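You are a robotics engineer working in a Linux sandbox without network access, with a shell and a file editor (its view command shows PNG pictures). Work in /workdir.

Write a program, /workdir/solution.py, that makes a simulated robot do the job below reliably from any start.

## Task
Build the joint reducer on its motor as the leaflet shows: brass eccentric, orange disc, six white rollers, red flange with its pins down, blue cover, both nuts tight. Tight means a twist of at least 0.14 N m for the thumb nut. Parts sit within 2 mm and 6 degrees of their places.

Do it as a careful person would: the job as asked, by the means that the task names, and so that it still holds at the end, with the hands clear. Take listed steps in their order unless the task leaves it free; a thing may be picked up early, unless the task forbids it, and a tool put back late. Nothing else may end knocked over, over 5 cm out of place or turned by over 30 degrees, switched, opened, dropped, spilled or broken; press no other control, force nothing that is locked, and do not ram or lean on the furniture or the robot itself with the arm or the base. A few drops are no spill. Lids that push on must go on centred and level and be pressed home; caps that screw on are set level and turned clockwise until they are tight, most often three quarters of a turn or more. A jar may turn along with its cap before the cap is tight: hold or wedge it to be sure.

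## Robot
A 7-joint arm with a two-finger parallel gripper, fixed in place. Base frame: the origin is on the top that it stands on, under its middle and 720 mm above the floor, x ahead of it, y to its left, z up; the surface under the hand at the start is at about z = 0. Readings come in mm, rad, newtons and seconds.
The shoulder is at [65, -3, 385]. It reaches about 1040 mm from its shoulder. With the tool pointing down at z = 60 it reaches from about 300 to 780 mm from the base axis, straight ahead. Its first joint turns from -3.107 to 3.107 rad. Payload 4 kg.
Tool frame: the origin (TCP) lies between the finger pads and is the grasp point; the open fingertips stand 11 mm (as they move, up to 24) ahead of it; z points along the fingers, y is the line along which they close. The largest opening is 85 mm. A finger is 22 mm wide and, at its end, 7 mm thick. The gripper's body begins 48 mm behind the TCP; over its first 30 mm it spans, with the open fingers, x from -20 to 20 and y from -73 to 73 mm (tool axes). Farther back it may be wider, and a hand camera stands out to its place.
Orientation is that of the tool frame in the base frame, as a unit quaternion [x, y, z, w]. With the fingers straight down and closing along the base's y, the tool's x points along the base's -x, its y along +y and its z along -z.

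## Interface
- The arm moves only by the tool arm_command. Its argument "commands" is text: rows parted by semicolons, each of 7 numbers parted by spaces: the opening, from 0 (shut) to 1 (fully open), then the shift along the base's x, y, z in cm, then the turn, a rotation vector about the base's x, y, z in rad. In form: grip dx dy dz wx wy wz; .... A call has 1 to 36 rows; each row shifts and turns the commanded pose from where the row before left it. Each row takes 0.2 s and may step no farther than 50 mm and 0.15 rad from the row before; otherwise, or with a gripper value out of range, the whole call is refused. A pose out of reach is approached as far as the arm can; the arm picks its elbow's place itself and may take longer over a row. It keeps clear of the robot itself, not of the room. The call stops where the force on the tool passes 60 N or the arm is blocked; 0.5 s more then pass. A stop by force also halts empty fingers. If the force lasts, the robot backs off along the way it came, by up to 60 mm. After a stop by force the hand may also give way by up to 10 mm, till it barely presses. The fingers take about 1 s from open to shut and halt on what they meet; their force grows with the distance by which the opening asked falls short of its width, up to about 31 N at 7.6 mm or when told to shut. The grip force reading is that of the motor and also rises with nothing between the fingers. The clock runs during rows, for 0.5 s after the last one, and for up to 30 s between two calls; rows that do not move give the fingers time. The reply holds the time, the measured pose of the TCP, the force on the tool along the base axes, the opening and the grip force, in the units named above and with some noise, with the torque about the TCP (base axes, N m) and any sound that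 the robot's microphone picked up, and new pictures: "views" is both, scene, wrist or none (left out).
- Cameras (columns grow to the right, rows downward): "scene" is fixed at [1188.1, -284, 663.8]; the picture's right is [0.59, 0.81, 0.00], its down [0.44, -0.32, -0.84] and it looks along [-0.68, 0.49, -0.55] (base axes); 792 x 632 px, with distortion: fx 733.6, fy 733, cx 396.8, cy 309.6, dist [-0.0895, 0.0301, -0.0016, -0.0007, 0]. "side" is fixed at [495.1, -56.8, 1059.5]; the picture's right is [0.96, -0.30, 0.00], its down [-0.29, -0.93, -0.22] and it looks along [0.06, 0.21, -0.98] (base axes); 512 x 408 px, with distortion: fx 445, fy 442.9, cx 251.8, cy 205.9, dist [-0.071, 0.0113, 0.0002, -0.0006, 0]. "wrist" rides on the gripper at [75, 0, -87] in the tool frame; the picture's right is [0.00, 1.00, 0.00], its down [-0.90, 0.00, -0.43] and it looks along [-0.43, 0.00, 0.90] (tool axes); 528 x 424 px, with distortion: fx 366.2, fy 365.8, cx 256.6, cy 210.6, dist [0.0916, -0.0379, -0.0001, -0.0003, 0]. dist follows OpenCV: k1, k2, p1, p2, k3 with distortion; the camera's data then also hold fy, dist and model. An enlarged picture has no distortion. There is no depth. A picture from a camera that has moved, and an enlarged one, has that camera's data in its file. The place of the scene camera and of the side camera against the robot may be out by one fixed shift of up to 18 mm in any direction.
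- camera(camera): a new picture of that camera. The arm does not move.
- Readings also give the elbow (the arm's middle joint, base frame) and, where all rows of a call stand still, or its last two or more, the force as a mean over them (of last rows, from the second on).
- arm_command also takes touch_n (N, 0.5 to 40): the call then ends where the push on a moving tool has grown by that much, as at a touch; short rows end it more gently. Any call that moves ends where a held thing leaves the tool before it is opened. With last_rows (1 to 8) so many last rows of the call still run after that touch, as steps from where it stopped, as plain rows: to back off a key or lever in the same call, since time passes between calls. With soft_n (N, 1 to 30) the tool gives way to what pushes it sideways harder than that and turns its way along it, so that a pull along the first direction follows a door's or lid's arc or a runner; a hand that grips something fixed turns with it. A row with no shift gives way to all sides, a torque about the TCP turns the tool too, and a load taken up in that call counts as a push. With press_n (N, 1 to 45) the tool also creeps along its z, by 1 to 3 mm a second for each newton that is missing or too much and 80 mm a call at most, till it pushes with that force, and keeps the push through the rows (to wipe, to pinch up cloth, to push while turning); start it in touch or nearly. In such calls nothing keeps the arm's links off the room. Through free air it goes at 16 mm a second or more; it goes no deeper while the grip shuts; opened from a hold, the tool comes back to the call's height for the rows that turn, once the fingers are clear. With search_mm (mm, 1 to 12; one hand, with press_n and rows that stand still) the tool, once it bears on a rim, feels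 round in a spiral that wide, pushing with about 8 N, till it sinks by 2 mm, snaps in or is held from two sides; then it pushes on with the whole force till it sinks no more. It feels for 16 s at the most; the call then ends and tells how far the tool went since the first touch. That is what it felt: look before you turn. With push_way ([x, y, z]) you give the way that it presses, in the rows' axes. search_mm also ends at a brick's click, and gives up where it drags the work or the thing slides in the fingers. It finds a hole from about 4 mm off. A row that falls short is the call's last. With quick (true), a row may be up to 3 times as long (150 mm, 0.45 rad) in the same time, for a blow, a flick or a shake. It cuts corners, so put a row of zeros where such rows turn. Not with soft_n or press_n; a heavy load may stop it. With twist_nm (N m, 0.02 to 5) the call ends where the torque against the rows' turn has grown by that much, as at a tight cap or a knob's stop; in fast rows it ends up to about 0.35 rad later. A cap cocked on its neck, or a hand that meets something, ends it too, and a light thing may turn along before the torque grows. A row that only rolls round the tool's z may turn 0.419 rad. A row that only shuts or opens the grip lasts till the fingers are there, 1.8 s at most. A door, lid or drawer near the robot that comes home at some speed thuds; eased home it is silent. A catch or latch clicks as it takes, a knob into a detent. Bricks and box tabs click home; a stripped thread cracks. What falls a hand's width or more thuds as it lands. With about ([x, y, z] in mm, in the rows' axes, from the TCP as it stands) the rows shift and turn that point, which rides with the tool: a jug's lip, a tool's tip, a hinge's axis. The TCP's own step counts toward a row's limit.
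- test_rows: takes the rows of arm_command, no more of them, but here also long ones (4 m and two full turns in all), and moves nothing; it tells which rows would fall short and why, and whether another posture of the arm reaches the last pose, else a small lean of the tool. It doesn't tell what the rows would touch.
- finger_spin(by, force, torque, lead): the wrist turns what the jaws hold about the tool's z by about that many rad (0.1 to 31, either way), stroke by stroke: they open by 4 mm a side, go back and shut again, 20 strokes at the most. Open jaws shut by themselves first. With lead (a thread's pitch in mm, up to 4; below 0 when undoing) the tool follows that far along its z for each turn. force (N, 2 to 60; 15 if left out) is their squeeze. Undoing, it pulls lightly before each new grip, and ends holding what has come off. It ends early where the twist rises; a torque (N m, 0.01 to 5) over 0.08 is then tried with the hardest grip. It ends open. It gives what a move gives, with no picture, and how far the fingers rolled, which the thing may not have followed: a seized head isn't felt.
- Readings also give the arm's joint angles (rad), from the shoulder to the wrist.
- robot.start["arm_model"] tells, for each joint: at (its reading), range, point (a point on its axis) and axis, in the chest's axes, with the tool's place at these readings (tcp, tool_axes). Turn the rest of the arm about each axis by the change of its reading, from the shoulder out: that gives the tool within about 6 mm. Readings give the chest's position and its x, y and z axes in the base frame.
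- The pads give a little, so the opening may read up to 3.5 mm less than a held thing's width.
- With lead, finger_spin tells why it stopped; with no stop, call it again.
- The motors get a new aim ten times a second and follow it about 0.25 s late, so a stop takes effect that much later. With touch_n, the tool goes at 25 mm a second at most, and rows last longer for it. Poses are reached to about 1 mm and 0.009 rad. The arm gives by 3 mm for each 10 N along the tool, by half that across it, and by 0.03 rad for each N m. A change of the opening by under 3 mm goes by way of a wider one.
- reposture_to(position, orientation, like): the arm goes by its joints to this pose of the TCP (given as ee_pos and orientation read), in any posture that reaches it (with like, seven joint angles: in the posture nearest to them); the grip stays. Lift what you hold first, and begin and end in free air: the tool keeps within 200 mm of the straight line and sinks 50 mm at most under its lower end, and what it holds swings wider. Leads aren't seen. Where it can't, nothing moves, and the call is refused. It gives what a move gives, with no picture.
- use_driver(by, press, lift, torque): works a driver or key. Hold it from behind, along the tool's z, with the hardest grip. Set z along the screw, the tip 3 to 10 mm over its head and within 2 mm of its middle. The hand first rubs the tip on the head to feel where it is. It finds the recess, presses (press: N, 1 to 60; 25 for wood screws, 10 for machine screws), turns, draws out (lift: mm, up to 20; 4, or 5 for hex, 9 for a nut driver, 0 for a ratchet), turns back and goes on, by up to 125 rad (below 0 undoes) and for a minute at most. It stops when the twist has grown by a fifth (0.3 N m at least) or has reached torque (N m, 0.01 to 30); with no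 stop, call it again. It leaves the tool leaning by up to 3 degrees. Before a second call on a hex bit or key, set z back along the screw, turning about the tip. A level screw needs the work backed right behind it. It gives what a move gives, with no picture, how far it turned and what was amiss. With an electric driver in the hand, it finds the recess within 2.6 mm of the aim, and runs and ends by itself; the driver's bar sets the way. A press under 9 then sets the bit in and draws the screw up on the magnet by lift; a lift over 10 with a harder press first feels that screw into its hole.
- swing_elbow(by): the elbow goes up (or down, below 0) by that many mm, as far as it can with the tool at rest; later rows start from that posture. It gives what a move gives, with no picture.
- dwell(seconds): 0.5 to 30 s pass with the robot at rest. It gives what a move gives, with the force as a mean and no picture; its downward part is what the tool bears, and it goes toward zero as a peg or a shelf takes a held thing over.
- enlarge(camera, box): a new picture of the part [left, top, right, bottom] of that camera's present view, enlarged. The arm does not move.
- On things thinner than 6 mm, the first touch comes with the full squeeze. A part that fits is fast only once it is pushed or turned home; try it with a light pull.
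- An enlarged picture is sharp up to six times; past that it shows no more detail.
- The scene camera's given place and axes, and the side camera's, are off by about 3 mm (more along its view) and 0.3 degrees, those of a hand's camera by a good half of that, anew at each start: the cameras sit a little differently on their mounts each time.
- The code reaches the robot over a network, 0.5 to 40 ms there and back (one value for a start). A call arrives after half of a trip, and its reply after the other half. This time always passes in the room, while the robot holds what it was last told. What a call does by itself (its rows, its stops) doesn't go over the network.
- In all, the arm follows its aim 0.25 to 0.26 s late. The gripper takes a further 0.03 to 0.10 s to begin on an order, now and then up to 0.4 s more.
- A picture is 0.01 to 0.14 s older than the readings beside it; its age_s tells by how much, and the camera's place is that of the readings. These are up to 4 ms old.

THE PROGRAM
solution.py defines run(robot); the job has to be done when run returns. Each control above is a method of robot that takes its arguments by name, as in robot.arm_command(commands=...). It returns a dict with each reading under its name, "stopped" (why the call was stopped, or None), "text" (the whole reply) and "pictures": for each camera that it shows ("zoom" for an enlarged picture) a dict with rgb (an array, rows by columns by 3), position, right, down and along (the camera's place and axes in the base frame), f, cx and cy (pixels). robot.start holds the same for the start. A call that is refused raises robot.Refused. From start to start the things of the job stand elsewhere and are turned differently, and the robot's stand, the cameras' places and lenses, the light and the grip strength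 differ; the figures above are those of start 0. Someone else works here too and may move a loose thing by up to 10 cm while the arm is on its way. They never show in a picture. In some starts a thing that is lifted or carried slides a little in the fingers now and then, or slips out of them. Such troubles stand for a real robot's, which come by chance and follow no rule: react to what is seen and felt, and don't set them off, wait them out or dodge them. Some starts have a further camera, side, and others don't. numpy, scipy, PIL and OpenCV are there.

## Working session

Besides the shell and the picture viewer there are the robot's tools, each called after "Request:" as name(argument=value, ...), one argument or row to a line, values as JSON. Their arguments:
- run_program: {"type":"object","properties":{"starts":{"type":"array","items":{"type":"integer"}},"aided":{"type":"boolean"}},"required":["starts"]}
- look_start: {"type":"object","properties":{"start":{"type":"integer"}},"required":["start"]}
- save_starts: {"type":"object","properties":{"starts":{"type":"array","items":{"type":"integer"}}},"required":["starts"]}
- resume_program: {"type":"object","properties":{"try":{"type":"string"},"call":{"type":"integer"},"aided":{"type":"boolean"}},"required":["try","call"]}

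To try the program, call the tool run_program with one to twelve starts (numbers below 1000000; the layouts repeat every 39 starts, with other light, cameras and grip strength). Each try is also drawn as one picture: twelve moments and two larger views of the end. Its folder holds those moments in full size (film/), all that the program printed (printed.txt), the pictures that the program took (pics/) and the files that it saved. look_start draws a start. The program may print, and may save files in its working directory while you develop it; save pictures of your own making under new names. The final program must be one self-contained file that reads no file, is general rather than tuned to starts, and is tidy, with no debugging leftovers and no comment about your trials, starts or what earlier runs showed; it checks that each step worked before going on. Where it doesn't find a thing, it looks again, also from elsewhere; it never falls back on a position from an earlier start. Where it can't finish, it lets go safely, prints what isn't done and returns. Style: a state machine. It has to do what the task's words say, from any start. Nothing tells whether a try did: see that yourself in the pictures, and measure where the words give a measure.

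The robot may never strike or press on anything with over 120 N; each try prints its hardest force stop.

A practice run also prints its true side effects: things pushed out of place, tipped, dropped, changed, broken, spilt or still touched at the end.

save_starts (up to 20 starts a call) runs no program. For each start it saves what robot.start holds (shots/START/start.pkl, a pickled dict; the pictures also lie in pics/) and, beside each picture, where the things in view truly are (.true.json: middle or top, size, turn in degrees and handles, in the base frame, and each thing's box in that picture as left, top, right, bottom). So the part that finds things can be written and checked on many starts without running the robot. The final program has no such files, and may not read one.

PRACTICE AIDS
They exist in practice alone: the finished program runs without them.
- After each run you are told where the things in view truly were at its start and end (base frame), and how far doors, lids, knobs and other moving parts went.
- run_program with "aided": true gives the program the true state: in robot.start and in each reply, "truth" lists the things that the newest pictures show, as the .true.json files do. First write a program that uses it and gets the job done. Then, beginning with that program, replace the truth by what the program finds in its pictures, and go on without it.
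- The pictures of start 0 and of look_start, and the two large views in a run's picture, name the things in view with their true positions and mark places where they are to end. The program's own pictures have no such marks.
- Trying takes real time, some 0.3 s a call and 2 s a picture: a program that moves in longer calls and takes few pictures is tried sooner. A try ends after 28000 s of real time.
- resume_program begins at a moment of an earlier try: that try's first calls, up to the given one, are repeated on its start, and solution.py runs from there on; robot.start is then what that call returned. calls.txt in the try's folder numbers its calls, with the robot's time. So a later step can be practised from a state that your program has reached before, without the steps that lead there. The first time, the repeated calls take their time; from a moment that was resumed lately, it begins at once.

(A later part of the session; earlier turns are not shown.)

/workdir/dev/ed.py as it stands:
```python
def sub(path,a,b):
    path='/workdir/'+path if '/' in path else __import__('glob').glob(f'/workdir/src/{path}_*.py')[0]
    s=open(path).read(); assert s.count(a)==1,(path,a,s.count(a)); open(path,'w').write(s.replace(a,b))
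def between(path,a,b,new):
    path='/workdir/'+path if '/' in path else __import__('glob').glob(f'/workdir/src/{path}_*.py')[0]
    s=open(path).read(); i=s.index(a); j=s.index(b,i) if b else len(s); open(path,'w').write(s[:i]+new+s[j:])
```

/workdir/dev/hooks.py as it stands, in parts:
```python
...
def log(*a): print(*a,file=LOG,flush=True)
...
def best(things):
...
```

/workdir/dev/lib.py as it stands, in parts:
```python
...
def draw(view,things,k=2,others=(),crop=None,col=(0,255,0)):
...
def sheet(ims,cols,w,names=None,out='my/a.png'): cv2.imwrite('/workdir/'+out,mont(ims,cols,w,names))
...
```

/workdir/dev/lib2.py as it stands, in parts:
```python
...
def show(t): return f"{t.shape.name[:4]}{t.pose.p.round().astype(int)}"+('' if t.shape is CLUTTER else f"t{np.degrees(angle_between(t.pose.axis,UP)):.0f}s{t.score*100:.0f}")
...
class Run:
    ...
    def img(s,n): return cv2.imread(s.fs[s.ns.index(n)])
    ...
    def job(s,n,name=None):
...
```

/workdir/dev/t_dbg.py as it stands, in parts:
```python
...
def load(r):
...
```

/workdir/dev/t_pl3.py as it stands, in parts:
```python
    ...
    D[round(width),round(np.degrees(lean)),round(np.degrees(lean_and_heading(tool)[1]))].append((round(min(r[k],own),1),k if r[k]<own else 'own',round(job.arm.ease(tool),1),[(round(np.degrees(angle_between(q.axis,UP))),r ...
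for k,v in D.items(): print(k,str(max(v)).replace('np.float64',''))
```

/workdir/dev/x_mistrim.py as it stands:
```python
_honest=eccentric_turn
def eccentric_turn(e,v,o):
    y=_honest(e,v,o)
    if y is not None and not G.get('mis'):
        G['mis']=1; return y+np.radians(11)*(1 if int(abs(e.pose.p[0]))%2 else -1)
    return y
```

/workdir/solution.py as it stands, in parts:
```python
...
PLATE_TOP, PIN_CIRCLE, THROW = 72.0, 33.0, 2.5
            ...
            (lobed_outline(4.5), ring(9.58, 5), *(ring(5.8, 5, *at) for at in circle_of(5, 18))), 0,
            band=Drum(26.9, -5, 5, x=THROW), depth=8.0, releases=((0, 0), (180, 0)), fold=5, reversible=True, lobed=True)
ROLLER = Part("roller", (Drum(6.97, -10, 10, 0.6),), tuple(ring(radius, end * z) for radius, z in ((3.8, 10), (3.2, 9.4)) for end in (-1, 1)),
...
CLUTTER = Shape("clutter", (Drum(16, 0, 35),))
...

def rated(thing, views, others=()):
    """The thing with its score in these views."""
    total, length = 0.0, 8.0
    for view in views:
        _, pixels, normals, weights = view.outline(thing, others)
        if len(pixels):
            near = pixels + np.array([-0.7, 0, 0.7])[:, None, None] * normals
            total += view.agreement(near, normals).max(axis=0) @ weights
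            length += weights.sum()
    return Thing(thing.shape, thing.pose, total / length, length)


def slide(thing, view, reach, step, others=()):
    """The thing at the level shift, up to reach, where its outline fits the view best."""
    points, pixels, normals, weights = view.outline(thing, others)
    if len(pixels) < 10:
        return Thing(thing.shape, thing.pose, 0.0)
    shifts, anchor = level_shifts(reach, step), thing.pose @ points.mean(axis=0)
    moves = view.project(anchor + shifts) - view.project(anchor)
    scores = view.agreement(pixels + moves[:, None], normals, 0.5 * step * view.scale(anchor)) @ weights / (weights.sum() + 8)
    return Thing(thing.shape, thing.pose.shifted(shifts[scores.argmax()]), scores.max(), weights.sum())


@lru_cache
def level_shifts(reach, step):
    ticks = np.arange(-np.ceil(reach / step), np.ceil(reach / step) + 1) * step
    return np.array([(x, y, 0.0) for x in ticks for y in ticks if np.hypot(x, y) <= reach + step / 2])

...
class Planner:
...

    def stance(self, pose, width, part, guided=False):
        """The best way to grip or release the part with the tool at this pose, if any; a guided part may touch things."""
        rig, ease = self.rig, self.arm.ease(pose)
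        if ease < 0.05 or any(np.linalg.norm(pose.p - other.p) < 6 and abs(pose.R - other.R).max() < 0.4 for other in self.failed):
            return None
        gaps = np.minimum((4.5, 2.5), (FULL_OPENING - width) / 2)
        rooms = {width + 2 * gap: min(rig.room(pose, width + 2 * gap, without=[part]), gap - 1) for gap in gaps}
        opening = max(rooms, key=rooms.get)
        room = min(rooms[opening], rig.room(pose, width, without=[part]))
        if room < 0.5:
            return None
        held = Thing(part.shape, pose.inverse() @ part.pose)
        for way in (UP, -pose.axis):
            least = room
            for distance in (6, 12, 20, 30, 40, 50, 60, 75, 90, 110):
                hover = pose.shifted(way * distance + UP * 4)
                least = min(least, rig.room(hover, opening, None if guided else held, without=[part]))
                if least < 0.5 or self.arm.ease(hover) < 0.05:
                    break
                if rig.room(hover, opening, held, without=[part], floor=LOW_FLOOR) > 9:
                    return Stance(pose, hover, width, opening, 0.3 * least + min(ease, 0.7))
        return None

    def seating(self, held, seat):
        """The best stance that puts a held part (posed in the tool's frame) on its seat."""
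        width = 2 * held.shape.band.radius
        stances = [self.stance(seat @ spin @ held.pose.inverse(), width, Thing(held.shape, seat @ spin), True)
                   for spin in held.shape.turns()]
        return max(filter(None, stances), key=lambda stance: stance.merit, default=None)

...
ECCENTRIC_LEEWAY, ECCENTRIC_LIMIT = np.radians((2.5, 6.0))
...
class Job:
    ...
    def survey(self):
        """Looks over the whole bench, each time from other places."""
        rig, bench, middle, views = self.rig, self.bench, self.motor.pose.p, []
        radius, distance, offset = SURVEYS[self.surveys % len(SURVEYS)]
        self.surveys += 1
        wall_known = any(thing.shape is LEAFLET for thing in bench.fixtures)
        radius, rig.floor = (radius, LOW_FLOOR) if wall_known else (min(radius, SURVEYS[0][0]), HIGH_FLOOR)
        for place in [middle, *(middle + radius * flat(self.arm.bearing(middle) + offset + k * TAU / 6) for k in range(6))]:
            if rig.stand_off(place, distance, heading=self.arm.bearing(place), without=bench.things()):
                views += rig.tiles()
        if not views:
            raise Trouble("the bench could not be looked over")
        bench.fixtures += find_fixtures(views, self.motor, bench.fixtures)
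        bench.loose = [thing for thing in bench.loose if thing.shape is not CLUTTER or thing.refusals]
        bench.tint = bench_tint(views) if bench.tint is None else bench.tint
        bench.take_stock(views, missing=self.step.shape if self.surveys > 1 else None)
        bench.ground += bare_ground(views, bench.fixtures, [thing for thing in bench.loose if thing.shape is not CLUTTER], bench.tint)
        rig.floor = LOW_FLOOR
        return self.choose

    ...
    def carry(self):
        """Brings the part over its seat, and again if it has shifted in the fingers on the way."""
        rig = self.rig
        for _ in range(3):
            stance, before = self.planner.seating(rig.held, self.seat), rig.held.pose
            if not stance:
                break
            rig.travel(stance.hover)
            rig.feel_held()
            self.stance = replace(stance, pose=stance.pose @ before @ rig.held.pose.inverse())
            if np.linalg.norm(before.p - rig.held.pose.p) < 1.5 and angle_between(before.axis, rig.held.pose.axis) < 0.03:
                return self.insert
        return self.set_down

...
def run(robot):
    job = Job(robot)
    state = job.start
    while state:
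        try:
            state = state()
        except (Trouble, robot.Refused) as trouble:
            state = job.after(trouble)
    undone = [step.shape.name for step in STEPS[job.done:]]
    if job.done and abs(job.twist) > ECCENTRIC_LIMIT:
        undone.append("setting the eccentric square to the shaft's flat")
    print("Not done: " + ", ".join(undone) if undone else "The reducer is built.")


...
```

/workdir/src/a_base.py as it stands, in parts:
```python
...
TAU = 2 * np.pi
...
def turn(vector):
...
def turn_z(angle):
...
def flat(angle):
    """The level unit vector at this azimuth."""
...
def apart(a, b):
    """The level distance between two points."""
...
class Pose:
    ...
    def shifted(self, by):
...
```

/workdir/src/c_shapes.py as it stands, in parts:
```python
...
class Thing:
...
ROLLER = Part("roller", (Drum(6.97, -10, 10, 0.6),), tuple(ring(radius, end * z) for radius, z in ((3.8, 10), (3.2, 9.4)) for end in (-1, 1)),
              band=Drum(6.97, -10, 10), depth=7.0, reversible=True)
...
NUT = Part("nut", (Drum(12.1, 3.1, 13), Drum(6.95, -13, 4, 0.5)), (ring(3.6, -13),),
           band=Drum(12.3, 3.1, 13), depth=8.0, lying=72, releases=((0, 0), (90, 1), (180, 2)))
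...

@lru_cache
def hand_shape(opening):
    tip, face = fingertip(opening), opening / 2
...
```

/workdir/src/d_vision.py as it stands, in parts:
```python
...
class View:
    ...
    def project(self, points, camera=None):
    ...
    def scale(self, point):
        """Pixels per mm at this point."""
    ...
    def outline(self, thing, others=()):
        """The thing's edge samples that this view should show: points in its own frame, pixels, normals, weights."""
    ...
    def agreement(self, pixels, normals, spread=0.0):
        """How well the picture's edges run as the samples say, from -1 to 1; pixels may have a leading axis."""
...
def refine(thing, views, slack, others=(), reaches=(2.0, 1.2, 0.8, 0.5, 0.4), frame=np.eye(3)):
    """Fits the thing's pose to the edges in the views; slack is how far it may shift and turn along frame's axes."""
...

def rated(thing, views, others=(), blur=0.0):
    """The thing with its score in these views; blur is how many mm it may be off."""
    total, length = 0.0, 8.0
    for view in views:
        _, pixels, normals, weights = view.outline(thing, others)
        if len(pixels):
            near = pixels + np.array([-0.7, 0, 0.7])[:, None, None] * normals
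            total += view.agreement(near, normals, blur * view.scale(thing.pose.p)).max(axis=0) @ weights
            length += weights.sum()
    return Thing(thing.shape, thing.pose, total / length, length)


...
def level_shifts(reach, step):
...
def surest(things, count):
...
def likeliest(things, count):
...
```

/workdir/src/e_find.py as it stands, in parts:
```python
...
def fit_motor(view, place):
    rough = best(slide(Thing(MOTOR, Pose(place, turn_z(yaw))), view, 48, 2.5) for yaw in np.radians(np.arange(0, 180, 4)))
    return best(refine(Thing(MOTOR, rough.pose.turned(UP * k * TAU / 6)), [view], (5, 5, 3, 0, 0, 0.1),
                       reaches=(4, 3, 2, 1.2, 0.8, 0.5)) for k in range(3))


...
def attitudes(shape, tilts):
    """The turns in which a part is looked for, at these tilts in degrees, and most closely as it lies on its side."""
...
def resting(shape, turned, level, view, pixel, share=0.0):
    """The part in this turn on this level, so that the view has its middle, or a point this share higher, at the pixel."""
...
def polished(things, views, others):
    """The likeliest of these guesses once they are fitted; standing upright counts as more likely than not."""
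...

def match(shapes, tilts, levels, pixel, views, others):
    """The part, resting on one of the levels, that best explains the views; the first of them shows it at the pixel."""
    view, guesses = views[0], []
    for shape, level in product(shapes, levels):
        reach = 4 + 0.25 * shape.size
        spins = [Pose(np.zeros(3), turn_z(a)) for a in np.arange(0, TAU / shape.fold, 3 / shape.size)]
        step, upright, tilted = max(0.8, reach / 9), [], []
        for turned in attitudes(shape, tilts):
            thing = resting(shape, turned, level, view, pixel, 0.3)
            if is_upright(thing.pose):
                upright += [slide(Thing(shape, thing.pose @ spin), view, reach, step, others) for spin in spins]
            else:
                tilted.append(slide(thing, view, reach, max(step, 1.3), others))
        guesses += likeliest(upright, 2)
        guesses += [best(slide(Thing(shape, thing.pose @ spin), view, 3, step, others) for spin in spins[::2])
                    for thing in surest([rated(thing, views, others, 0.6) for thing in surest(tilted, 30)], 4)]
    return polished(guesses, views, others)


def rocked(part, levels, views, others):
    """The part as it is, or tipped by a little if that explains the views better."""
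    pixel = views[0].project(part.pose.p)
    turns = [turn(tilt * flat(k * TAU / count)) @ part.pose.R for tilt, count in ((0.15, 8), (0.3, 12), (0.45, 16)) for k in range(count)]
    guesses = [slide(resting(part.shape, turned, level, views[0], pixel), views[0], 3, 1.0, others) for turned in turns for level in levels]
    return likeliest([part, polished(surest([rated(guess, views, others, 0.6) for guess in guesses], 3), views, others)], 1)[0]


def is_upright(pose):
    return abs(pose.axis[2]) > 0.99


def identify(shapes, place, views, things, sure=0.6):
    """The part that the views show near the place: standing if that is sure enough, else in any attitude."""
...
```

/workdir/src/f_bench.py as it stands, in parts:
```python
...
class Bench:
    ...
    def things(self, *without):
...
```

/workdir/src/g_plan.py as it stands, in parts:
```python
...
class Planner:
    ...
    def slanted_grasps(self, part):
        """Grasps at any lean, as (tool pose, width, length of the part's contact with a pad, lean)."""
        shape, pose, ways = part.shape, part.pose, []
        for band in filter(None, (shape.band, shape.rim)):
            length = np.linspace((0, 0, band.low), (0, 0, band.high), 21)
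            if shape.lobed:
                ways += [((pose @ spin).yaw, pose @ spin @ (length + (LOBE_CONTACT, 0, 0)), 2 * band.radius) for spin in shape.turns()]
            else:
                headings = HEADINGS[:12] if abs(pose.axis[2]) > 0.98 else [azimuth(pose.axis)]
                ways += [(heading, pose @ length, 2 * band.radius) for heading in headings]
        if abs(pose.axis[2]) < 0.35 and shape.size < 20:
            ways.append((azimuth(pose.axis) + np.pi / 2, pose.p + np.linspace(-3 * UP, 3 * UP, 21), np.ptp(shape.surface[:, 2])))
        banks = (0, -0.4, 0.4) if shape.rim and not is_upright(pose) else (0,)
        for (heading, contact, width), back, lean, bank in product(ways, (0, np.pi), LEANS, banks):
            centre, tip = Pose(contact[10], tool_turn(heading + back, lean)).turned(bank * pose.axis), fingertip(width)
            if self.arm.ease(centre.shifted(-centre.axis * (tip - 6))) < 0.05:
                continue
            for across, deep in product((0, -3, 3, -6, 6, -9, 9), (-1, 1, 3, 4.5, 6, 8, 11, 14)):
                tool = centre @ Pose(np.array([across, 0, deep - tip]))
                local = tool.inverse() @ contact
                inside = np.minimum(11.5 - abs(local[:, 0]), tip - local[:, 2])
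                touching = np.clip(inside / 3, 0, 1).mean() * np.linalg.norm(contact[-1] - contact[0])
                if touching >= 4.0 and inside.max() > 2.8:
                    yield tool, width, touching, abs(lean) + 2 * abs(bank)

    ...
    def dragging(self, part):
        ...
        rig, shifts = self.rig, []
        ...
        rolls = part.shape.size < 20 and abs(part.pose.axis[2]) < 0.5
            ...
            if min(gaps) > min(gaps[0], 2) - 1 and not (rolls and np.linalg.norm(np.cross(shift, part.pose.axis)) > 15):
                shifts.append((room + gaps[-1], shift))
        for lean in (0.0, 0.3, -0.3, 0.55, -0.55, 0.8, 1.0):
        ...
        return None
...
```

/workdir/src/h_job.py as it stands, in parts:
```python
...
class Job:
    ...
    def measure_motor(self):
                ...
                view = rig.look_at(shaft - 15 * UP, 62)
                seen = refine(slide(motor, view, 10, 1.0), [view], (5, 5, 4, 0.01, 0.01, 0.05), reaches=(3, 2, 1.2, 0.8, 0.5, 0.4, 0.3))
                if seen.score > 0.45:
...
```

```bash
cd /workdir/dev; export OMP_NUM_THREADS=1 OPENBLAS_NUM_THREADS=1; cat > t_x.py <<'E'
from lib2 import *
D=pickle.load(open('/workdir/my/ident.pkl','rb')); ims=[]
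for o in [o for o in D if o['name']=='nut' and 3<o['tilt']<177]:
    R=Run(o['run']); job=R.job(o['n'],'inspect'); part=job.part; views=[R[k] for k in o['ns']]
    s=identify((NUT,),part.pose.p,views,job.bench.things(part),0.55)
    print(o['run'],o['n'],o['tilt'],show(s),[round(rated(s,[v]).score,2) for v in views],[round(refine(s,[v],(2,2,1,.1,.1,0)).score,2) for v in views])
    if s.score<0.5: ims+=[draw(v,[s],3,(),1.5) for v in views]
sheet(ims[:4],4,380)
E
python3 t_x.py | sed 's/np.float64//g'
```

```text
018_start198 429 71 nut[275 303  11]t71s52 [(0.48), (0.53)] [(0.65), (0.58)]
018_start198 451 90 nut[255 400  13]t90s60 [(0.55), (0.62)] [(0.62), (0.62)]
018_start198 476 90 nut[256 402  12]t91s32 [(0.49), (0.13)] [(0.49), (0.54)]
018_start204 385 151 nut[ 451 -158   18]t151s66 [(0.68), (0.62)] [(0.68), (0.63)]
018_start204 437 90 nut[ 433 -362   12]t90s64 [(0.66), (0.61)] [(0.67), (0.6)]
020_start240 479 90 nut[537 -20  13]t90s64 [(0.63), (0.63)] [(0.68), (0.64)]
020_start241 524 90 nut[257 384  13]t90s63 [(0.65), (0.59)] [(0.66), (0.6)]
022_start262 520 90 nut[376 408  12]t90s61 [(0.59), (0.61)] [(0.61), (0.63)]
022_start271 551 71 nut[287 193  10]t71s63 [(0.6), (0.62)] [(0.63), (0.63)]
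024_start284 674 71 nut[433 365  10]t71s56 [(0.54), (0.56)] [(0.57), (0.57)]
027_start314 659 71 nut[533 420  10]t72s58 [(0.64), (0.48)] [(0.65), (0.57)]
027_start314 682 71 nut[458 272  11]t72s66 [(0.67), (0.62)] [(0.67), (0.62)]
027_start314 687 71 nut[377 368  10]t71s60 [(0.61), (0.57)] [(0.61), (0.57)]
027_start314 691 71 nut[459 272  11]t72s67 [(0.68), (0.63)] [(0.68), (0.63)]
```

View /workdir/my/a.png

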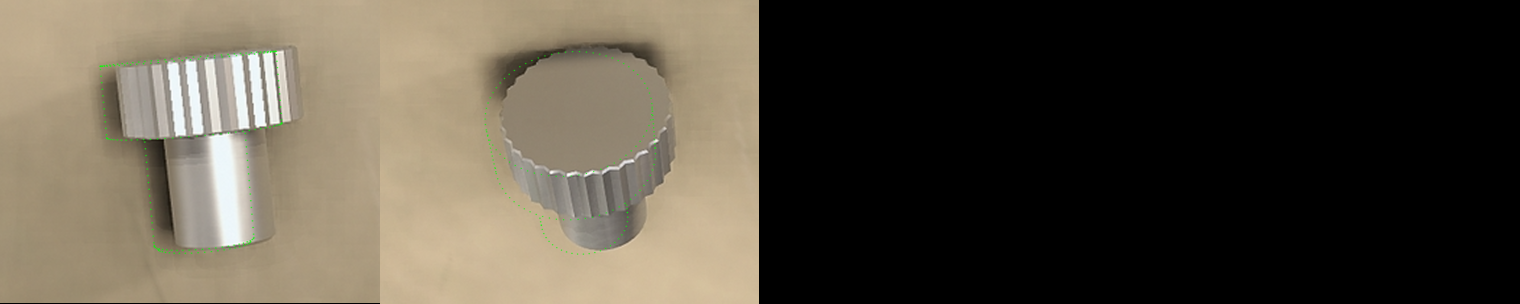

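```bash
cd /workdir/dev; export OMP_NUM_THREADS=1 OPENBLAS_NUM_THREADS=1; python3 - <<'E'
from ed import *
between('d','def rated(','@lru_cache\ndef level_shifts','''def rated(thing, views, others=()):
    """The thing with its score in these views."""
    total, length = 0.0, 8.0
    for view in views:
        _, pixels, normals, weights = view.outline(thing, others)
        if len(pixels):
            near = pixels + np.array([-0.7, 0, 0.7])[:, None, None] * normals
            total += view.agreement(near, normals).max(axis=0) @ weights
            length += weights.sum()
    return Thing(thing.shape, thing.pose, total / length, length)


def slide(thing, views, reach, step, others=()):
    """The thing at the level shift, up to reach, where its outline fits the views best."""
    shifts = level_shifts(reach, step)
    totals, length = -1e-6 * np.linalg.norm(shifts, axis=1), 8.0
    for view in views:
        points, pixels, normals, weights = view.outline(thing, others)
        if len(pixels) >= 10:
            anchor = thing.pose @ points.mean(axis=0)
            moves = view.project(anchor + shifts) - view.project(anchor)
            totals += view.agreement(pixels + moves[:, None], normals, 0.5 * step * view.scale(anchor)) @ weights
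            length += weights.sum()
    return Thing(thing.shape, thing.pose.shifted(shifts[totals.argmax()]), totals.max() / length, length)


''')
sub('e','turn_z(yaw))), view, 48, 2.5)','turn_z(yaw))), [view], 48, 2.5)')
sub('h','slide(motor, view, 10, 1.0)','slide(motor, [view], 10, 1.0)')
between('e','def match(','def is_upright(','''def match(shapes, tilts, levels, pixel, views, others):
    """The part, resting on one of the levels, that best explains the views; the first of them shows it at the pixel."""
    guesses = []
    for shape, level in product(shapes, levels):
        reach = 4 + 0.25 * shape.size
        spins = [Pose(np.zeros(3), turn_z(a)) for a in np.arange(0, TAU / shape.fold, 3 / shape.size)]
        step, upright, tilted = max(0.8, reach / 9), [], []
        for turned in attitudes(shape, tilts):
            thing = resting(shape, turned, level, views[0], pixel, 0.3)
            if is_upright(thing.pose):
                upright += [slide(Thing(shape, thing.pose @ spin), views[:1], reach, step, others) for spin in spins]
            else:
                tilted.append(slide(thing, views[:1], reach, max(step, 1.3), others))
        guesses += likeliest(upright, 2)
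        guesses += [best(slide(Thing(shape, thing.pose @ spin), views[:2], 3, step, others) for spin in spins[::2])
                    for thing in surest([slide(thing, views[:2], 4, 1.3, others) for thing in surest(tilted, 24)], 4)]
    return polished(guesses, views, others)


def rocked(part, levels, views, others):
    """The part as it is, or shifted or tipped by a little if that explains the views better."""
    pixel, cone = views[0].project(part.pose.p), ((0.0, 1), (0.15, 8), (0.3, 12), (0.45, 16))
    turns = [turn(tilt * flat(k * TAU / count)) @ part.pose.R for tilt, count in cone for k in range(count)]
    guesses = [slide(resting(part.shape, turned, level, views[0], pixel), views[:2], 4, 1.0, others) for turned in turns for level in levels]
    return likeliest([part, polished(surest(guesses, 3), views, others)], 1)[0]


''')
sub('g','banks = (0, -0.4, 0.4) if shape.rim and not is_upright(pose) else (0,)','banks = (0,) if is_upright(pose) or shape is ROLLER else (0, -0.4, 0.4)')
sub('g','shifts.append((room + gaps[-1], shift))','shifts.append((room + gaps[-1] - 0.2 * abs(apart(part.pose.p + shift, self.arm.shoulder) - 520), shift))')
E
time python3 t_ident.py odd; python3 t_ident.py up
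```

```text
74 of 74 mean time 2.6 mean score 0.700
111 of 111 mean time 0.5 mean score 0.720
real	1m43.723s
user	3m20.681s
sys	0m2.188s
```

```bash
cd /workdir; sed -n '36,81p' runs/027_start308/log.txt | cut -c1-175; grep -n 'FORCED DROP flange' -A32 runs/027_start314/log.txt | cut -c1-175
```

```text
      114 arm_command {'touch_n': 8} p [ 553.3 -192.6   97.5] w 17.8 |  stopped in row 6: the force on the tool changed by as much as was asked; the commanded pose now lies on
108-115 [0] insert 0s [0.6 0.1 0.3]
   verify [ 0.  -0.   0.7] yaw2.8 s0.79 [79, 70, 6, 11, 6, -4, -4, -5, -6, -6] err[-1.4 -1.3  0.7] truetilt 0
115-117 [1] verify 1s 
117-117 [1] choose 0s disc[ 705 -224   22]t0s91
   ident [122, 120] disc[ 704 -224   22]t0s80 d [-0.3  0.5  0.4] err[ 1.2 -2.9  0.4] truetilt 0
117-123 [1] inspect 1s 
123-123 [1] plan 1s seat=True lean0 m1.75 w54 o63 h[ 2.5 -0.  16.9]
   held 133 [ 1.4  0.5 15.7] d [-0.8 -0.2 -0.3] [ 0.2 -1.2  0.6] s0.67 w54.3 err[ 0.5 -1.1  0.1] truetilt 0
123-134 [1] pick 0s 
134-134 [1] carry 0s 
      135 arm_command {} p [ 467.2 -322.8   82.4] w 0.1 |  stopped in row 11: the held thing left the tool; the commanded pose is now the measured one
134-135 [1] set_down 0s !!! Dropped: the part slipped out of the fingers
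135-135 [1] recover 0s 
   stock + disc[ 596 -290    9]t0s73  - 
135-140 [1] search 1s 
140-140 [1] choose 0s disc[ 596 -290    9]t0s73
   ident [144, 142] disc[ 595 -290    5]t0s54 d [-0.1  0.5 -4.2] err[ 0.5 -2.9 -4.9] truetilt 12
140-145 [1] inspect 2s 
145-145 [1] plan 3s seat=False lean0 m0.86 w54 o63 h[-2.6  0.  15.4]
145-149 [1] pick 0s !!! Trouble: the disc has moved
149-149 [1] recover 0s 
149-149 [1] choose 0s disc[ 595 -290    5]t0s54
   ident [155, 152] disc[ 595 -291    6]t0s54 d [ 0.  -1.2  0.5] err[ 0.5 -4.1 -4.5] truetilt 12
149-156 [1] inspect 2s 
156-156 [1] plan 10s seat=False lean35 m0.93 w54 o63 h[13.  0. 14.]
156-159 [1] pick 0s !!! Trouble: the disc has moved
159-159 [1] recover 0s 
159-159 [1] choose 0s disc[ 595 -291    5]t0s54
   ident [164, 162] disc[ 596 -290    5]t0s52 d [ 0.1  1.5 -0.2] err[ 0.6 -2.6 -5.2] truetilt 12
159-165 [1] inspect 2s 
165-165 [1] plan 8s seat=False lean15 m1.00 w54 o59 h[17.3  0.  14.7]
   held 182 [17.8 -0.1 14.5] d [ 0.6  0.4 -0.1] [-0.1 -0.4 -0.1] s0.15 w54.7 err[ 1.1 -2.2 -5.6] truetilt 12
165-184 [1] pick 0s 
184-186 [1] set_down 0s !!! Dropped: the part slipped out of the fingers
186-186 [1] recover 0s 
      187 arm_command {} p [ 399.7 -310.1   73.6] w 0.0 |  stopped in row 1: the held thing left the tool; the commanded pose is now the measured one
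   stock + disc[ 420 -330    6]t0s94  - 
186-192 [1] search 1s 
192-192 [1] choose 0s disc[ 420 -330    6]t0s94
   ident [196, 194] disc[ 420 -330    5]t0s81 d [ 0.5  0.3 -1.7] err[ 1.1 -2.1 -0.5] truetilt 0
192-197 [1] inspect 1s 
197-197 [1] plan 1s seat=True lean0 m1.31 w54 o63 h[ 2.5  0.  16.9]
   held 207 [ 2.6 -0.1 16.9] d [ 0.3  0.2 -0.5] [-0.2 -1.1 -0. ] s0.73 w54.4 err[ 1.1 -2.2  0.1] truetilt 0
197-208 [1] pick 0s 
      209 arm_command {} p [ 479.6 -279.9  145.4] w 66.9 |  heard: thud
202:   FORCED DROP flange [524.9 255.3 167.6] from motor 1
203-503-505 [8] carry 1s !!! Dropped: the part slipped out of the fingers
204-505-505 [8] recover 0s 
205-   verify [ 0.1 -0.3  1.1] yaw-0.0 s0.11 [11, 9, -1, 2, -3, 0, 1, -1, -2, 2] err[ 4.  10.4 -4.9] truetilt 119
206-505-506 [8] verify 1s !!! Trouble: the flange is not on its seat
207-506-506 [8] recover 0s 
208-506-511 [8] search 1s 
209-511-516 [8] search_motor 36s flan[521 247 101]t119s70err[-0.   0.8 -0.4] truetilt 119
210-   ident [522, 519] flan[521 247 101]t119s72 d [-0.1 -0.2  0.2] err[-0.2  0.6 -0.2] truetilt 119
211-516-523 [8] inspect 7s 
212-523-523 [8] plan 6s seat=False lean41 m0.59 w45 o50 h[ 6.9  0.  16.3]
213-   held 532 [ 7.7  0.  16.1] d [ 0.6  0.  -0.6] [-0.   0.   1.4] s0.49 w42.7 err[ 1.   0.5 -0. ] truetilt 120
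214-523-533 [8] pick 0s 
215-   held 536 [ 8.2  0.1 15.6] d [ 0.5  0.1 -0.6] [ 0.1 -0.5  0.1] s0.72 w42.7 err[-0.2  0.3  0.3] truetilt 25
216-      541 arm_command {'touch_n': 3} p [575.  102.4  25. ] w 42.7 |  stopped in row 3: the force on the tool changed by as much as was asked; the commanded pose now lies o
217-533-543 [8] set_down 1s 
218-   ident [548, 546] flan[566 113  20]t0s79 d [-1.7  3.   0.3] err[ 0.3  1.  -0.3] truetilt 0
219-543-549 [8] inspect 1s 
220-   pins 551 80 err -0.2
221-549-551 [8] read_pins 1s 
222-551-551 [8] plan 1s seat=True lean0 m1.75 w22 o31 h[ 0.   0.  30.3]
223-   held 558 [-0.1 -0.1 29.4] d [ 0.  -0.1 -0.4] [-0.1  0.5  0.3] s0.77 w21.9 err[-0.4  1.3 -0.2] truetilt 0
224-551-559 [8] pick 0s 
225-   held 561 [ 0.  -0.1 29. ] d [ 0.2  0.  -0.5] [-0.  -0.6 -0.4] s0.76 w21.9 err[0.2 1.2 0.4] truetilt 0
226-559-561 [8] carry 1s 
227-561-565 [8] insert 0s [ 0.4 -0.2  0.1]
228-   verify [-0.7  0.   0.9] yaw-0.0 s0.73 [73, 45, 29, 18, 14, 3, 1, 0, 5, 6] err[-0.2  1.1  0.9] truetilt 0
229-565-567 [9] verify 1s 
230-567-567 [9] choose 0s cove[818 379  11]t0s83
231-   ident [570] cove[819 379  10]t0s80 d [ 0.6  0.1 -0.9] err[-0.4  0.5  0.8] truetilt 0
232-567-571 [9] inspect 1s 
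233-571-571 [9] plan 3s seat=False lean30 m1.45 w34 o43 h[-10.5   0.   21. ]
234-   held 579 [-10.5  -0.2  21.5] d [ 0.3 -0.2 -0.5] [-0.1  0.   0.2] s0.81 w33.8 err[-0.5  1.2  0.5] truetilt 0
```

```bash
cd /workdir/dev; grep -h 'shaft\|press_n.: 5' ../runs/027_start314/log.txt | cut -c1-120; python3 - <<'E'
from ed import *
sub('g','''    def stance(self, pose, width, part, guided=False):
        """The best way to grip or release the part with the tool at this pose, if any; a guided part may touch things."""''','''    def stance(self, pose, width, part, guided=False, need=0.5):
        """The best way to grip or release the part with this much room for the hand, if any; a guided part may touch things."""''')
sub('g','        if room < 0.5:','        if room < need:')
sub('g','if least < 0.5 or','if least < need or')
sub('g','def seating(self, held, seat):','def seating(self, held, seat, need=0.5):')
sub('g','Thing(held.shape, seat @ spin), True)','Thing(held.shape, seat @ spin), True, need)')
sub('h','self.planner.seating(rig.held, self.seat)','self.planner.seating(rig.held, self.seat, -0.5)')
sub('c','x=THROW), depth=8.0','x=THROW), depth=7.3')
sub('h','if thing.shape is not CLUTTER or thing.refusals]','if thing.shape is not CLUTTER or (thing.refusals and self.surveys % 4)]')
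sub('h','''    if job.done and abs(job.twist) > ECCENTRIC_LIMIT:''','''    if job.trims and abs(job.twist) > ECCENTRIC_LIMIT:''')
E
cd ..; python3 dev/build.py dev/hooks.py dev/x_mistrim.py dev/x_drop.py; python3 -c "import ast;ast.parse(open('solution.py').read())"
```

```text
   shaft 452 4.0 true 4.1
      455 arm_command {'push_way': [0, 0, -1], 'press_n': 5} p [529.2 254.7 106.1] w 22.9 | 
   shaft 462 4.0 true 4.1
      465 arm_command {'push_way': [0, 0, -1], 'press_n': 5} p [527.7 255.6 105.8] w 23.1 | 
   shaft 472 3.4 true 2.1
      475 arm_command {'push_way': [0, 0, -1], 'press_n': 5} p [527.8 255.2 106. ] w 22.9 | 
   shaft 483 0.6 true -0.9
```

Request:
run_program(
  starts=[308,315,317,321,334],
  aided=true,
)

```text
start 308: the program ran to its end; ended at 979 s after 537 calls; force stops 0; side effects: none; picture: runs/028_start308/film.png
truly, at the start (base frame, mm): brass eccentric middle [525.0, -79.0, 6.0], turned -16.0 degrees; lobed disc middle [703.0, -221.0, 22.0], turned -25.0 degrees; ring roller middle [390.0, 48.0, 10.0], turned 162.0 degrees; ring roller middle [667.0, -102.0, 10.0], turned -112.0 degrees; ring roller middle [317.0, -264.0, 10.0], turned -99.0 degrees; ring roller middle [550.0, -314.0, 10.0], turned -54.0 degrees; ring roller middle [625.0, -46.0, 10.0], turned -93.0 degrees; ring roller middle [299.0, -55.0, 10.0], turned -74.0 degrees; output flange middle [514.0, -359.0, 20.0], turned 108.0 degrees; reducer cover middle [783.0, -332.0, 9.0], turned 71.0 degrees; thumb nut middle [476.0, -242.0, 13.0], turned 119.0 degrees; thumb nut middle [299.0, -219.0, 13.0], turned -125.0 degrees; plug-in relay middle [322.0, 117.0, 17.0], turned -39.0 degrees; mainboard leaflet middle [406.0, 413.0, 133.0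], turned -45.0 degrees; power connector middle [308.0, 32.0, 11.0], turned -50.0 degrees; reducer leaflet middle [775.0, 28.0, 133.0], turned -41.0 degrees
truly, at the end (base frame, mm): brass eccentric middle [554.0, -192.0, 78.0], turned -38.0 degrees; lobed disc middle [554.0, -194.0, 77.0], turned 99.0 degrees; ring roller middle [583.0, -183.0, 82.0], turned -63.0 degrees; ring roller middle [520.0, -199.0, 82.0], turned -47.0 degrees; ring roller middle [575.0, -214.0, 82.0], turned -114.0 degrees; ring roller middle [528.0, -167.0, 82.0], turned -22.0 degrees; ring roller middle [543.0, -223.0, 82.0], turned 148.0 degrees; ring roller middle [537.0, -207.0, 89.0], turned 7.0 degrees; output flange middle [514.0, -359.0, 20.0], turned 108.0 degrees; reducer cover middle [783.0, -332.0, 9.0], turned 71.0 degrees; thumb nut middle [449.0, -278.0, 13.0], turned -151.0 degrees; thumb nut middle [299.0, -219.0, 13.0], turned -125.0 degrees; disc holder middle [684.0, -247.0, 11.0], turned -40.0 degrees; peg holder middle [442.0, -67.0, 8.0], turned -45.0 degrees; reducer leaflet middle [775.0, 28.0, 133.0], turned -41.0 degrees
Not done: roller, flange, cover, nut, nut
calls 537 cpu 383 0:carry:ped out of the fingers 1:carry:ped out of the fingers 3:carry:ped out of the fingers 7:carry:ped out of the fingers 7:verify:ler is not on its seat 7:inspect:ler where one was seen 7:inspect:ler where one was seen 7:make_room:nnot get at the roller 7:make_room:nnot get at the roller 7:make_room:nnot get at the roller 7:make_room:nnot get at the roller 7:make_room:nnot get at the roller 7:m

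start 315: the program ran to its end; ended at 2024 s after 1015 calls; force stops 0; side effects: none; picture: runs/028_start315/film.png
truly, at the start (base frame, mm): brass eccentric middle [816.0, 202.0, 6.0], turned 100.0 degrees; lobed disc middle [655.0, 183.0, 22.0], turned -14.0 degrees; ring roller middle [397.0, 371.0, 10.0], turned -132.0 degrees; ring roller middle [382.0, 60.0, 10.0], turned -177.0 degrees; ring roller middle [424.0, 440.0, 10.0], turned 78.0 degrees; ring roller middle [256.0, 353.0, 10.0], turned -44.0 degrees; ring roller middle [323.0, 119.0, 10.0], turned 91.0 degrees; ring roller middle [471.0, 164.0, 10.0], turned 44.0 degrees; output flange middle [545.0, 400.0, 20.0], turned 42.0 degrees; reducer cover middle [830.0, 394.0, 9.0], turned 58.0 degrees; thumb nut middle [274.0, 304.0, 11.0], turned 63.0 degrees; thumb nut middle [522.0, 90.0, 13.0], turned -71.0 degrees; plug-in relay middle [145.0, 310.0, 17.0], turned 6.0 degrees; power connector middle [195.0, 240.0, 11.0], turned -5.0 degrees; peg holder middle [360.0, 265.0, 8.0], turned 0.0 degrees; motor connector middle [140.0, 225.0, 11.0], turned 3.0 degrees
truly, at the end (base frame, mm): brass eccentric middle [528.0, 255.0, 78.0], turned 1.0 degrees; lobed disc middle [526.0, 255.0, 77.0], turned 0.0 degrees; ring roller middle [509.0, 226.0, 82.0], turned -150.0 degrees; ring roller middle [542.0, 226.0, 82.0], turned 80.0 degrees; ring roller middle [558.0, 255.0, 82.0], turned 77.0 degrees; ring roller middle [509.0, 284.0, 82.0], turned 81.0 degrees; ring roller middle [542.0, 284.0, 82.0], turned -34.0 degrees; ring roller middle [492.0, 255.0, 82.0], turned -60.0 degrees; output flange middle [526.0, 255.0, 95.0], turned 144.0 degrees; reducer cover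 middle [480.0, 392.0, 9.0], turned -118.0 degrees; thumb nut middle [274.0, 304.0, 11.0], turned 63.0 degrees; thumb nut middle [522.0, 90.0, 13.0], turned -71.0 degrees; reducer leaflet middle [446.0, 584.0, 133.0], turned 1.0 degrees; peg holder middle [360.0, 265.0, 8.0], turned 0.0 degrees
Not done: cover, nut, nut
calls 1015 cpu 1877 0:carry:ped out of the fingers 1:carry:ped out of the fingers 3:carry:ped out of the fingers 7:carry:ped out of the fingers 8:carry:ped out of the fingers 9:carry:ped out of the fingers

start 317: the program ran to its end; ended at 1367 s after 856 calls; force stops 0; side effects: none; picture: runs/028_start317/film.png
truly, at the start (base frame, mm): brass eccentric middle [508.0, 299.0, 9.0], turned 0.0 degrees; lobed disc middle [855.0, 306.0, 22.0], turned -22.0 degrees; ring roller middle [519.0, 340.0, 10.0], turned -3.0 degrees; ring roller middle [553.0, 216.0, 19.0], turned -95.0 degrees; ring roller middle [560.0, 325.0, 10.0], turned -101.0 degrees; ring roller middle [416.0, 125.0, 10.0], turned -30.0 degrees; ring roller middle [757.0, 142.0, 10.0], turned -142.0 degrees; ring roller middle [594.0, 241.0, 7.0], turned 88.0 degrees; output flange middle [983.0, 155.0, 20.0], turned 81.0 degrees; reducer cover middle [654.0, 350.0, 9.0], turned 60.0 degrees; thumb nut middle [412.0, 293.0, 13.0], turned -114.0 degrees; thumb nut middle [521.0, 84.0, 13.0], turned 66.0 degrees; mainboard leaflet middle [145.0, 529.0, 133.0], turned 0.0 degrees; plug-in relay middle [295.0, 260.0, 17.0], turned 6.0 degrees; motor connector middle [290.0, 175.0, 11.0], turned 3.0 degrees; power connector middle [345.0, 190.0, 11.0], turned -5.0 degrees
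truly, at the end (base frame, mm): brass eccentric middle [677.0, 205.0, 78.0], turned -8.0 degrees; lobed disc middle [676.0, 205.0, 77.0], turned 1.0 degrees; ring roller middle [658.0, 176.0, 82.0], turned -62.0 degrees; ring roller middle [553.0, 212.0, 19.0], turned -97.0 degrees; ring roller middle [692.0, 234.0, 82.0], turned 61.0 degrees; ring roller middle [692.0, 176.0, 82.0], turned -104.0 degrees; ring roller middle [642.0, 205.0, 82.0], turned 113.0 degrees; ring roller middle [708.0, 205.0, 82.0], turned -144.0 degrees; output flange middle [983.0, 155.0, 20.0], turned 81.0 degrees; reducer cover middle [654.0, 350.0, 9.0], turned 60.0 degrees; thumb nut middle [412.0, 293.0, 13.0], turned -114.0 degrees; thumb nut middle [521.0, 84.0, 13.0], turned 66.0 degrees; plug-in relay middle [295.0, 260.0, 17.0], turned 6.0 degrees; mainboard leaflet middle [145.0, 529.0, 133.0], turned 0.0 degrees; power connector middle [345.0, 190.0, 11.0], turned -5.0 degrees; motor connector middle [290.0, 175.0, 11.0], turned 3.0 degrees
Not done: roller, flange, cover, nut, nut
calls 856 cpu 325 0:pick: not get the eccentric 0:inspect:ric where one was seen 0:carry:ped out of the fingers 1:carry:ped out of the fingers 1:pick:s did not get the disc 1:pick:s did not get the disc 1:pick:s did not get the disc 3:carry:ped out of the fingers 7:inspect:ler where one was seen 7:inspect:ler where one was seen 7:inspect:ler where one was seen 7:inspect:ler where one was seen 7:inspect:ler where on

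start 321: the program ran to its end; ended at 1803 s after 859 calls; force stops 0; side effects: none; picture: runs/028_start321/film.png
truly, at the start (base frame, mm): brass eccentric middle [550.0, -49.0, 6.0], turned 103.0 degrees; lobed disc middle [672.0, -256.0, 22.0], turned -29.0 degrees; ring roller middle [376.0, -256.0, 10.0], turned 148.0 degrees; ring roller middle [572.0, -17.0, 10.0], turned 109.0 degrees; ring roller middle [647.0, -392.0, 10.0], turned 62.0 degrees; ring roller middle [507.0, 59.0, 10.0], turned -119.0 degrees; ring roller middle [425.0, 42.0, 10.0], turned 82.0 degrees; ring roller middle [445.0, -220.0, 10.0], turned 153.0 degrees; output flange middle [572.0, -487.0, 20.0], turned -113.0 degrees; reducer cover middle [881.0, -354.0, 9.0], turned 162.0 degrees; thumb nut middle [451.0, -157.0, 17.0], turned 71.0 degrees; thumb nut middle [619.0, -120.0, 13.0], turned 38.0 degrees; disc holder middle [652.0, -280.0, 11.0], turned -44.0 degrees; peg holder middle [442.0, -67.0, 8.0], turned -45.0 degrees
truly, at the end (base frame, mm): brass eccentric middle [553.0, -193.0, 78.0], turned -45.0 degrees; lobed disc middle [553.0, -195.0, 77.0], turned 99.0 degrees; ring roller middle [520.0, -200.0, 82.0], turned 17.0 degrees; ring roller middle [575.0, -215.0, 82.0], turned 65.0 degrees; ring roller middle [543.0, -223.0, 82.0], turned 168.0 degrees; ring roller middle [584.0, -183.0, 82.0], turned 71.0 degrees; ring roller middle [560.0, -159.0, 82.0], turned 98.0 degrees; ring roller middle [528.0, -167.0, 82.0], turned 2.0 degrees; output flange middle [552.0, -191.0, 95.0], turned -45.0 degrees; reducer cover middle [551.0, -190.0, 101.0], turned -165.0 degrees; thumb nut middle [528.0, -168.0, 111.0], turned -13.0 degrees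; thumb nut middle [575.0, -214.0, 111.0], turned 130.0 degrees; disc holder middle [652.0, -280.0, 11.0], turned -43.0 degrees; reducer leaflet middle [768.0, -13.0, 133.0], turned -47.0 degrees; peg holder middle [442.0, -67.0, 8.0], turned -45.0 degrees
The reducer is built.
calls 859 cpu 373 0:carry:ped out of the fingers 1:carry:ped out of the fingers 3:carry:ped out of the fingers 7:carry:ped out of the fingers 8:carry:ped out of the fingers 8:verify:nge is not on its seat 9:carry:ped out of the fingers 9:pick:ped out of the fingers 10:carry:ped out of the fingers 10:pick: free way for the hand 11:carry:ped out of the fingers

start 334: the program ran to its end; ended at 1184 s after 887 calls; force stops 0; side effects: none; picture: runs/028_start334/film.png
truly, at the start (base frame, mm): brass eccentric middle [578.0, 79.0, 6.0], turned 147.0 degrees; lobed disc middle [856.0, 281.0, 22.0], turned 18.0 degrees; ring roller middle [771.0, 184.0, 10.0], turned -69.0 degrees; ring roller middle [632.0, 324.0, 10.0], turned -122.0 degrees; ring roller middle [805.0, 62.0, 10.0], turned -32.0 degrees; ring roller middle [544.0, 269.0, 10.0], turned 51.0 degrees; ring roller middle [384.0, 237.0, 10.0], turned 173.0 degrees; ring roller middle [787.0, 236.0, 10.0], turned 58.0 degrees; output flange middle [696.0, 49.0, 20.0], turned -50.0 degrees; reducer cover middle [714.0, 336.0, 9.0], turned 172.0 degrees; thumb nut middle [587.0, 282.0, 13.0], turned 75.0 degrees; thumb nut middle [583.0, 347.0, 13.0], turned 122.0 degrees; peg holder middle [496.0, 137.0, 8.0], turned -15.0 degrees; power connector middle [345.0, 190.0, 11.0], turned -5.0 degrees; motor connector middle [290.0, 175.0, 11.0], turned 3.0 degrees; plug-in relay middle [295.0, 260.0,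 17.0], turned 6.0 degrees
truly, at the end (base frame, mm): 
Not done: flange, cover, nut, nut
calls 887 cpu 244 0:carry:ped out of the fingers 1:carry:ped out of the fingers 3:carry:ped out of the fingers 7:carry:ped out of the fingers 8:carry:ped out of the fingers
```

```bash
cd /workdir; cat > dev/tl.py <<'E'
import sys,re,glob
# tl.py RUN FROM TO : compact timeline
run,a,b=sys.argv[1],int(sys.argv[2]),int(sys.argv[3]); out=[]; pend=[]
for l in open(glob.glob(f'/workdir/runs/{run[:3]}_start{run[4:]}')[0]+'/log.txt'):
    l=l.rstrip(); m=re.match(r'(\d+)-(\d+) \[(\d+)\] (\w+) (\d+)s ?(.*)',l)
    if not m:
        w=l.split()
        if w[0] in('stock','ident','FORCED','verify','shaft','UNTWIST') or ('held' in w[0] and '-v' in sys.argv): pend.append(re.sub(r' d \[.*?\]| clut\[.*?\]' if '-v' not in sys.argv else 'zzz','',re.sub(r'\s+',' ',l)).replace('[ ','[').replace('truetilt ','T')[:130].strip())
        continue
    if a<=int(m[1])<=b and m[4] not in('recover',) and not (m[4]=='choose' and not pend):
        out.append(f"{m[1]} {m[4]}{'('+m[5]+'s)' if int(m[5])>9 else ''} {re.sub(r'\s+',' ',m[6].replace('!!! Trouble:','!'))[:60] if m[4]!='survey' else ''} {' | '.join(pend)}".strip())
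    pend=[]
print('\n'.join(out))
E
python3 dev/tl.py 028_308 440 500 | head -22; echo; python3 dev/tl.py 028_315 690 790 | head -30; echo; python3 dev/tl.py 028_334 570 640 | head -20
```

```text
442 set_down
451 inspect ! there is no roller where one was seen ident [456, 454] nut[322 115 14]t53s36 err[23.2 334.3 1.2] T0
456 inspect ! there is no roller where one was seen ident [461, 459] roll[220 193 12]t45s30 err[-308.4 360.5 -70.5] T0
461 inspect  ident [465, 463] roll[536 -208 89]t90s71 err[-0.9 -1.5 -0.1] T90
466 plan
466 make_room ! the fingers cannot get at the roller
466 inspect  ident [470, 468] roll[536 -208 88]t91s72 err[-0.9 -1.3 -0.6] T90
471 plan
471 make_room ! the fingers cannot get at the roller
471 inspect  ident [476, 473] roll[536 -208 89]t90s72 err[-1. -1.4 -0.2] T90
477 plan
477 make_room ! the fingers cannot get at the roller
477 inspect  ident [481, 479] roll[536 -208 89]t90s66 err[-1.1 -1.5 -0.4] T90
482 plan
482 make_room ! the fingers cannot get at the roller
482 inspect  ident [486, 484] roll[536 -208 89]t90s71 err[-0.9 -1.3 0.1] T90
487 plan
487 make_room ! the fingers cannot get at the roller
487 inspect  ident [491, 489] roll[536 -208 89]t90s72 err[-1.3 -1.5 -0.3] T90
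492 plan
492 make_room ! the fingers cannot get at the roller
492 inspect  ident [496, 494] roll[536 -209 89]t92s57 err[-0.9 -1.8 0. ] T90

693 set_down
703 inspect  ident [707, 705] cove[384 407 8]t180s77 err[1.4 -0.5 -1.2] T180
708 plan(86s) seat=False lean0 m0.89 w82 o85 h[ 0. 0. 12.2]
708 pick
719 set_down
727 inspect  ident [731, 729] cove[328 408 9]t180s80 err[1.2 -0.2 -0.4] T180
732 plan(80s) seat=False lean0 m0.89 w82 o85 h[ 0. 0. 12.2]
732 pick
743 set_down
750 inspect  ident [754, 752] cove[257 400 9]t180s86 err[1.7 -0.9 -0.4] T180
755 plan(102s) seat=False lean0 m0.73 w82 o85 h[ 0. 0. 12.2]
755 pick
766 set_down
776 inspect  ident [780, 778] cove[200 392 8]t180s78 err[1. -0.3 -0.5] T180
781 plan(93s) seat=False lean15 m0.89 w82 o85 h[-1.4 0. 9.9]
781 pick

573 survey(10s)  stock + roll[281 263 11]t61s58 - nut[284 266 10]t68s49 nut[706 334 33]t26s61
607 survey(10s)  stock + roll[791 -473 8]t80s59 roll[288 254 10]t73s61 roll[241 250 10]t70s59 - roll[281 263 11]t61s58
```

```bash
cd /workdir; python3 dev/tl.py 028_317 40 110 ; echo ...; python3 dev/tl.py 028_317 150 260; echo ...; grep -n '\[7\]' runs/028_start317/log.txt | head -1; grep -h 'drag\|make_room' runs/028_*/log.txt | grep -v '!!!' | cut -c1-100 | head -30
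```

```text
43 inspect  ident [47, 45] ecce[506 299 9]t89s68 err[-1.5 -0.3 0.1] T90
48 plan seat=False lean0 m1.75 w18 o27 h[ 3. 0. 20.9]
48 pick ! the fingers did not get the eccentric
59 inspect ! there is no eccentric where one was seen ident [64, 62] ecce[513 294 9]t96s17 err[32.8 -58.1 0.4] T90
64 survey(10s)  stock + ecce[479 352 9]t90s66 -
94 inspect  ident [98, 96] ecce[479 352 9]t90s77 err[-1.2 -0.2 0.1] T90
99 plan seat=False lean28 m1.19 w18 o27 h[-3. 0. 22.9]
99 pick
110 set_down
...
158 set_down
165 inspect  ident [170, 168] ecce[664 80 6]t0s80 err[-0.8 0.2 0.3] T0
171 plan seat=True lean0 m1.75 w18 o27 h[ 0. 0. 21.9]
171 pick
182 carry
184 insert [-0.2 0.4 0.2]
191 verify  verify [0.3 -0.1 0.7] yaw1.3 s0.75 [75, 69, 21, 19, 8, -3, -8, -10, -7, -7] err[-0.5 -0.2 0.7] T0
193 inspect  ident [196] disc[856 305 23]t0s84 err[0.9 -1.3 0.5] T0
197 plan seat=False lean30 m1.43 w54 o63 h[-1.6 0. 21.2]
197 pick
208 set_down
218 inspect  ident [223, 221] disc[616 71 5]t0s81 err[0.8 -0.9 0.1] T0
224 plan seat=True lean0 m1.52 w54 o63 h[ 2.5 0. 17.6]
224 pick
235 carry !!! Dropped: the part slipped out of the fingers FORCED DROP disc [632.1 99.7 146.9] from motor 113
237 search  stock + disc[589 183 6]t0s72 -
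242 inspect  ident [246, 244] disc[589 182 11]t15s79 err[0.4 0.6 -0.5] T165
247 plan seat=False lean0 m1.74 w54 o63 h[-0.6 -0.1 20.9]
247 pick ! the fingers did not get the disc
259 inspect  ident [267, 264] disc[573 192 28]t93s54 err[-19.5 42.8 17. ] T168 | stock + disc[595 147 6]t0s84 nut[553 212 20]t180s59 - roll[553 215 21]t0s80
...
225:607-609 [7] verify 1s 
429-429 [7] make_room 0s inspect nut[ 475 -244   13]t0s71 None
598-598 [9] make_room 1s drag cove[636 460  13]t162s77 [-11.6 -43.5   0. ] lean17
598-608 [9] drag 0s 
294-294 [1] make_room 1s drag disc[594 148  11]t12s80 [ 11.6 -43.5   0. ] lean0
294-307 [1] drag 0s 
```

```bash
cd /workdir/dev; export OMP_NUM_THREADS=1 OPENBLAS_NUM_THREADS=1; grep -n 'FORCED DROP flange' -A8 ../runs/028_start334/log.txt | cut -c1-170; sed -n '/48-48 .0. plan/,/59-59/p' ../runs/028_start317/log.txt | cut -c1-200; python3 - <<'E'
from lib2 import *
R=Run('028_start334'); n=[s['n'] for s in R.states if s['state']=='search'][-1]
print([(r['n'],t['centre'],t['tilt']) for r in R.recs if r['n']>n for t in r['truth'] if t['name']=='output flange'][:4])
ims=[R.img(k) for k in R.ns if k>n][:5]; names=[str(k) for k in R.ns if k>n][:5]
R=Run('028_start317'); ks=R.between(48,60)+R.between(246,260); ims+=[R.img(k) for k in ks]; names+=list(map(str,ks))
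T=pickle.load(open('/workdir/runs/028_start317/trace.pkl','rb'))
for x in T:
    if 52<x[0]<60 or 253<x[0]<260: print(x[0],x[1],x[4])
sheet(ims,4,380,names)
E
```

```text
211:   FORCED DROP flange [680.3 193.1 154.2] from motor 13
212-557-560 [8] carry 0s !!! Dropped: the part slipped out of the fingers
213-560-560 [8] recover 0s 
214-560-567 [8] search 1s 
215-567-573 [8] search_motor 48s 
216-573-573 [8] choose 0s 
217-   stock + roll[281 263  11]t61s58 clut[346 190   0]  - nut[284 266  10]t68s49 nut[706 334  33]t26s61
218-573-607 [8] survey 10s moto[676 205   0]t0s100 leaf[691 413   0]t0s77 peg [498 136   0]t0s80 disc[861 249   0]t0s77 leaf[144 433   0]t0s64 ground4147
219-607-607 [8] choose 0s 
48-48 [0] plan 5s seat=False lean0 m1.75 w18 o27 h[ 3.   0.  20.9]
48-58 [0] pick 0s !!! Trouble: the fingers did not get the eccentric
58-59 [0] recover 0s 
59-59 [0] choose 0s ecce[506 299   9]t89s68
[]
53 [507.7, 300.9, 29.7] 26.8
54 [506.9, 301.8, 29.7] 26.8
55 [507.0, 301.7, 29.6] 26.8
56 [507.9, 302.1, 29.7] 26.8
57 [507.8, 302.1, 29.6] 0.4
58 [507.7, 302.2, 30.5] 26.6
59 [505.7, 303.6, 84.4] 26.6
254 [592.4, 182.2, 31.7] 62.7
255 [590.9, 182.2, 32.5] 62.7
256 [594.4, 184.4, 40.2] 16.3
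257 [594.1, 184.6, 41.1] 62.6
258 [589.1, 180.9, 82.3] 62.6
259 [589.3, 181.0, 81.8] 62.6
```

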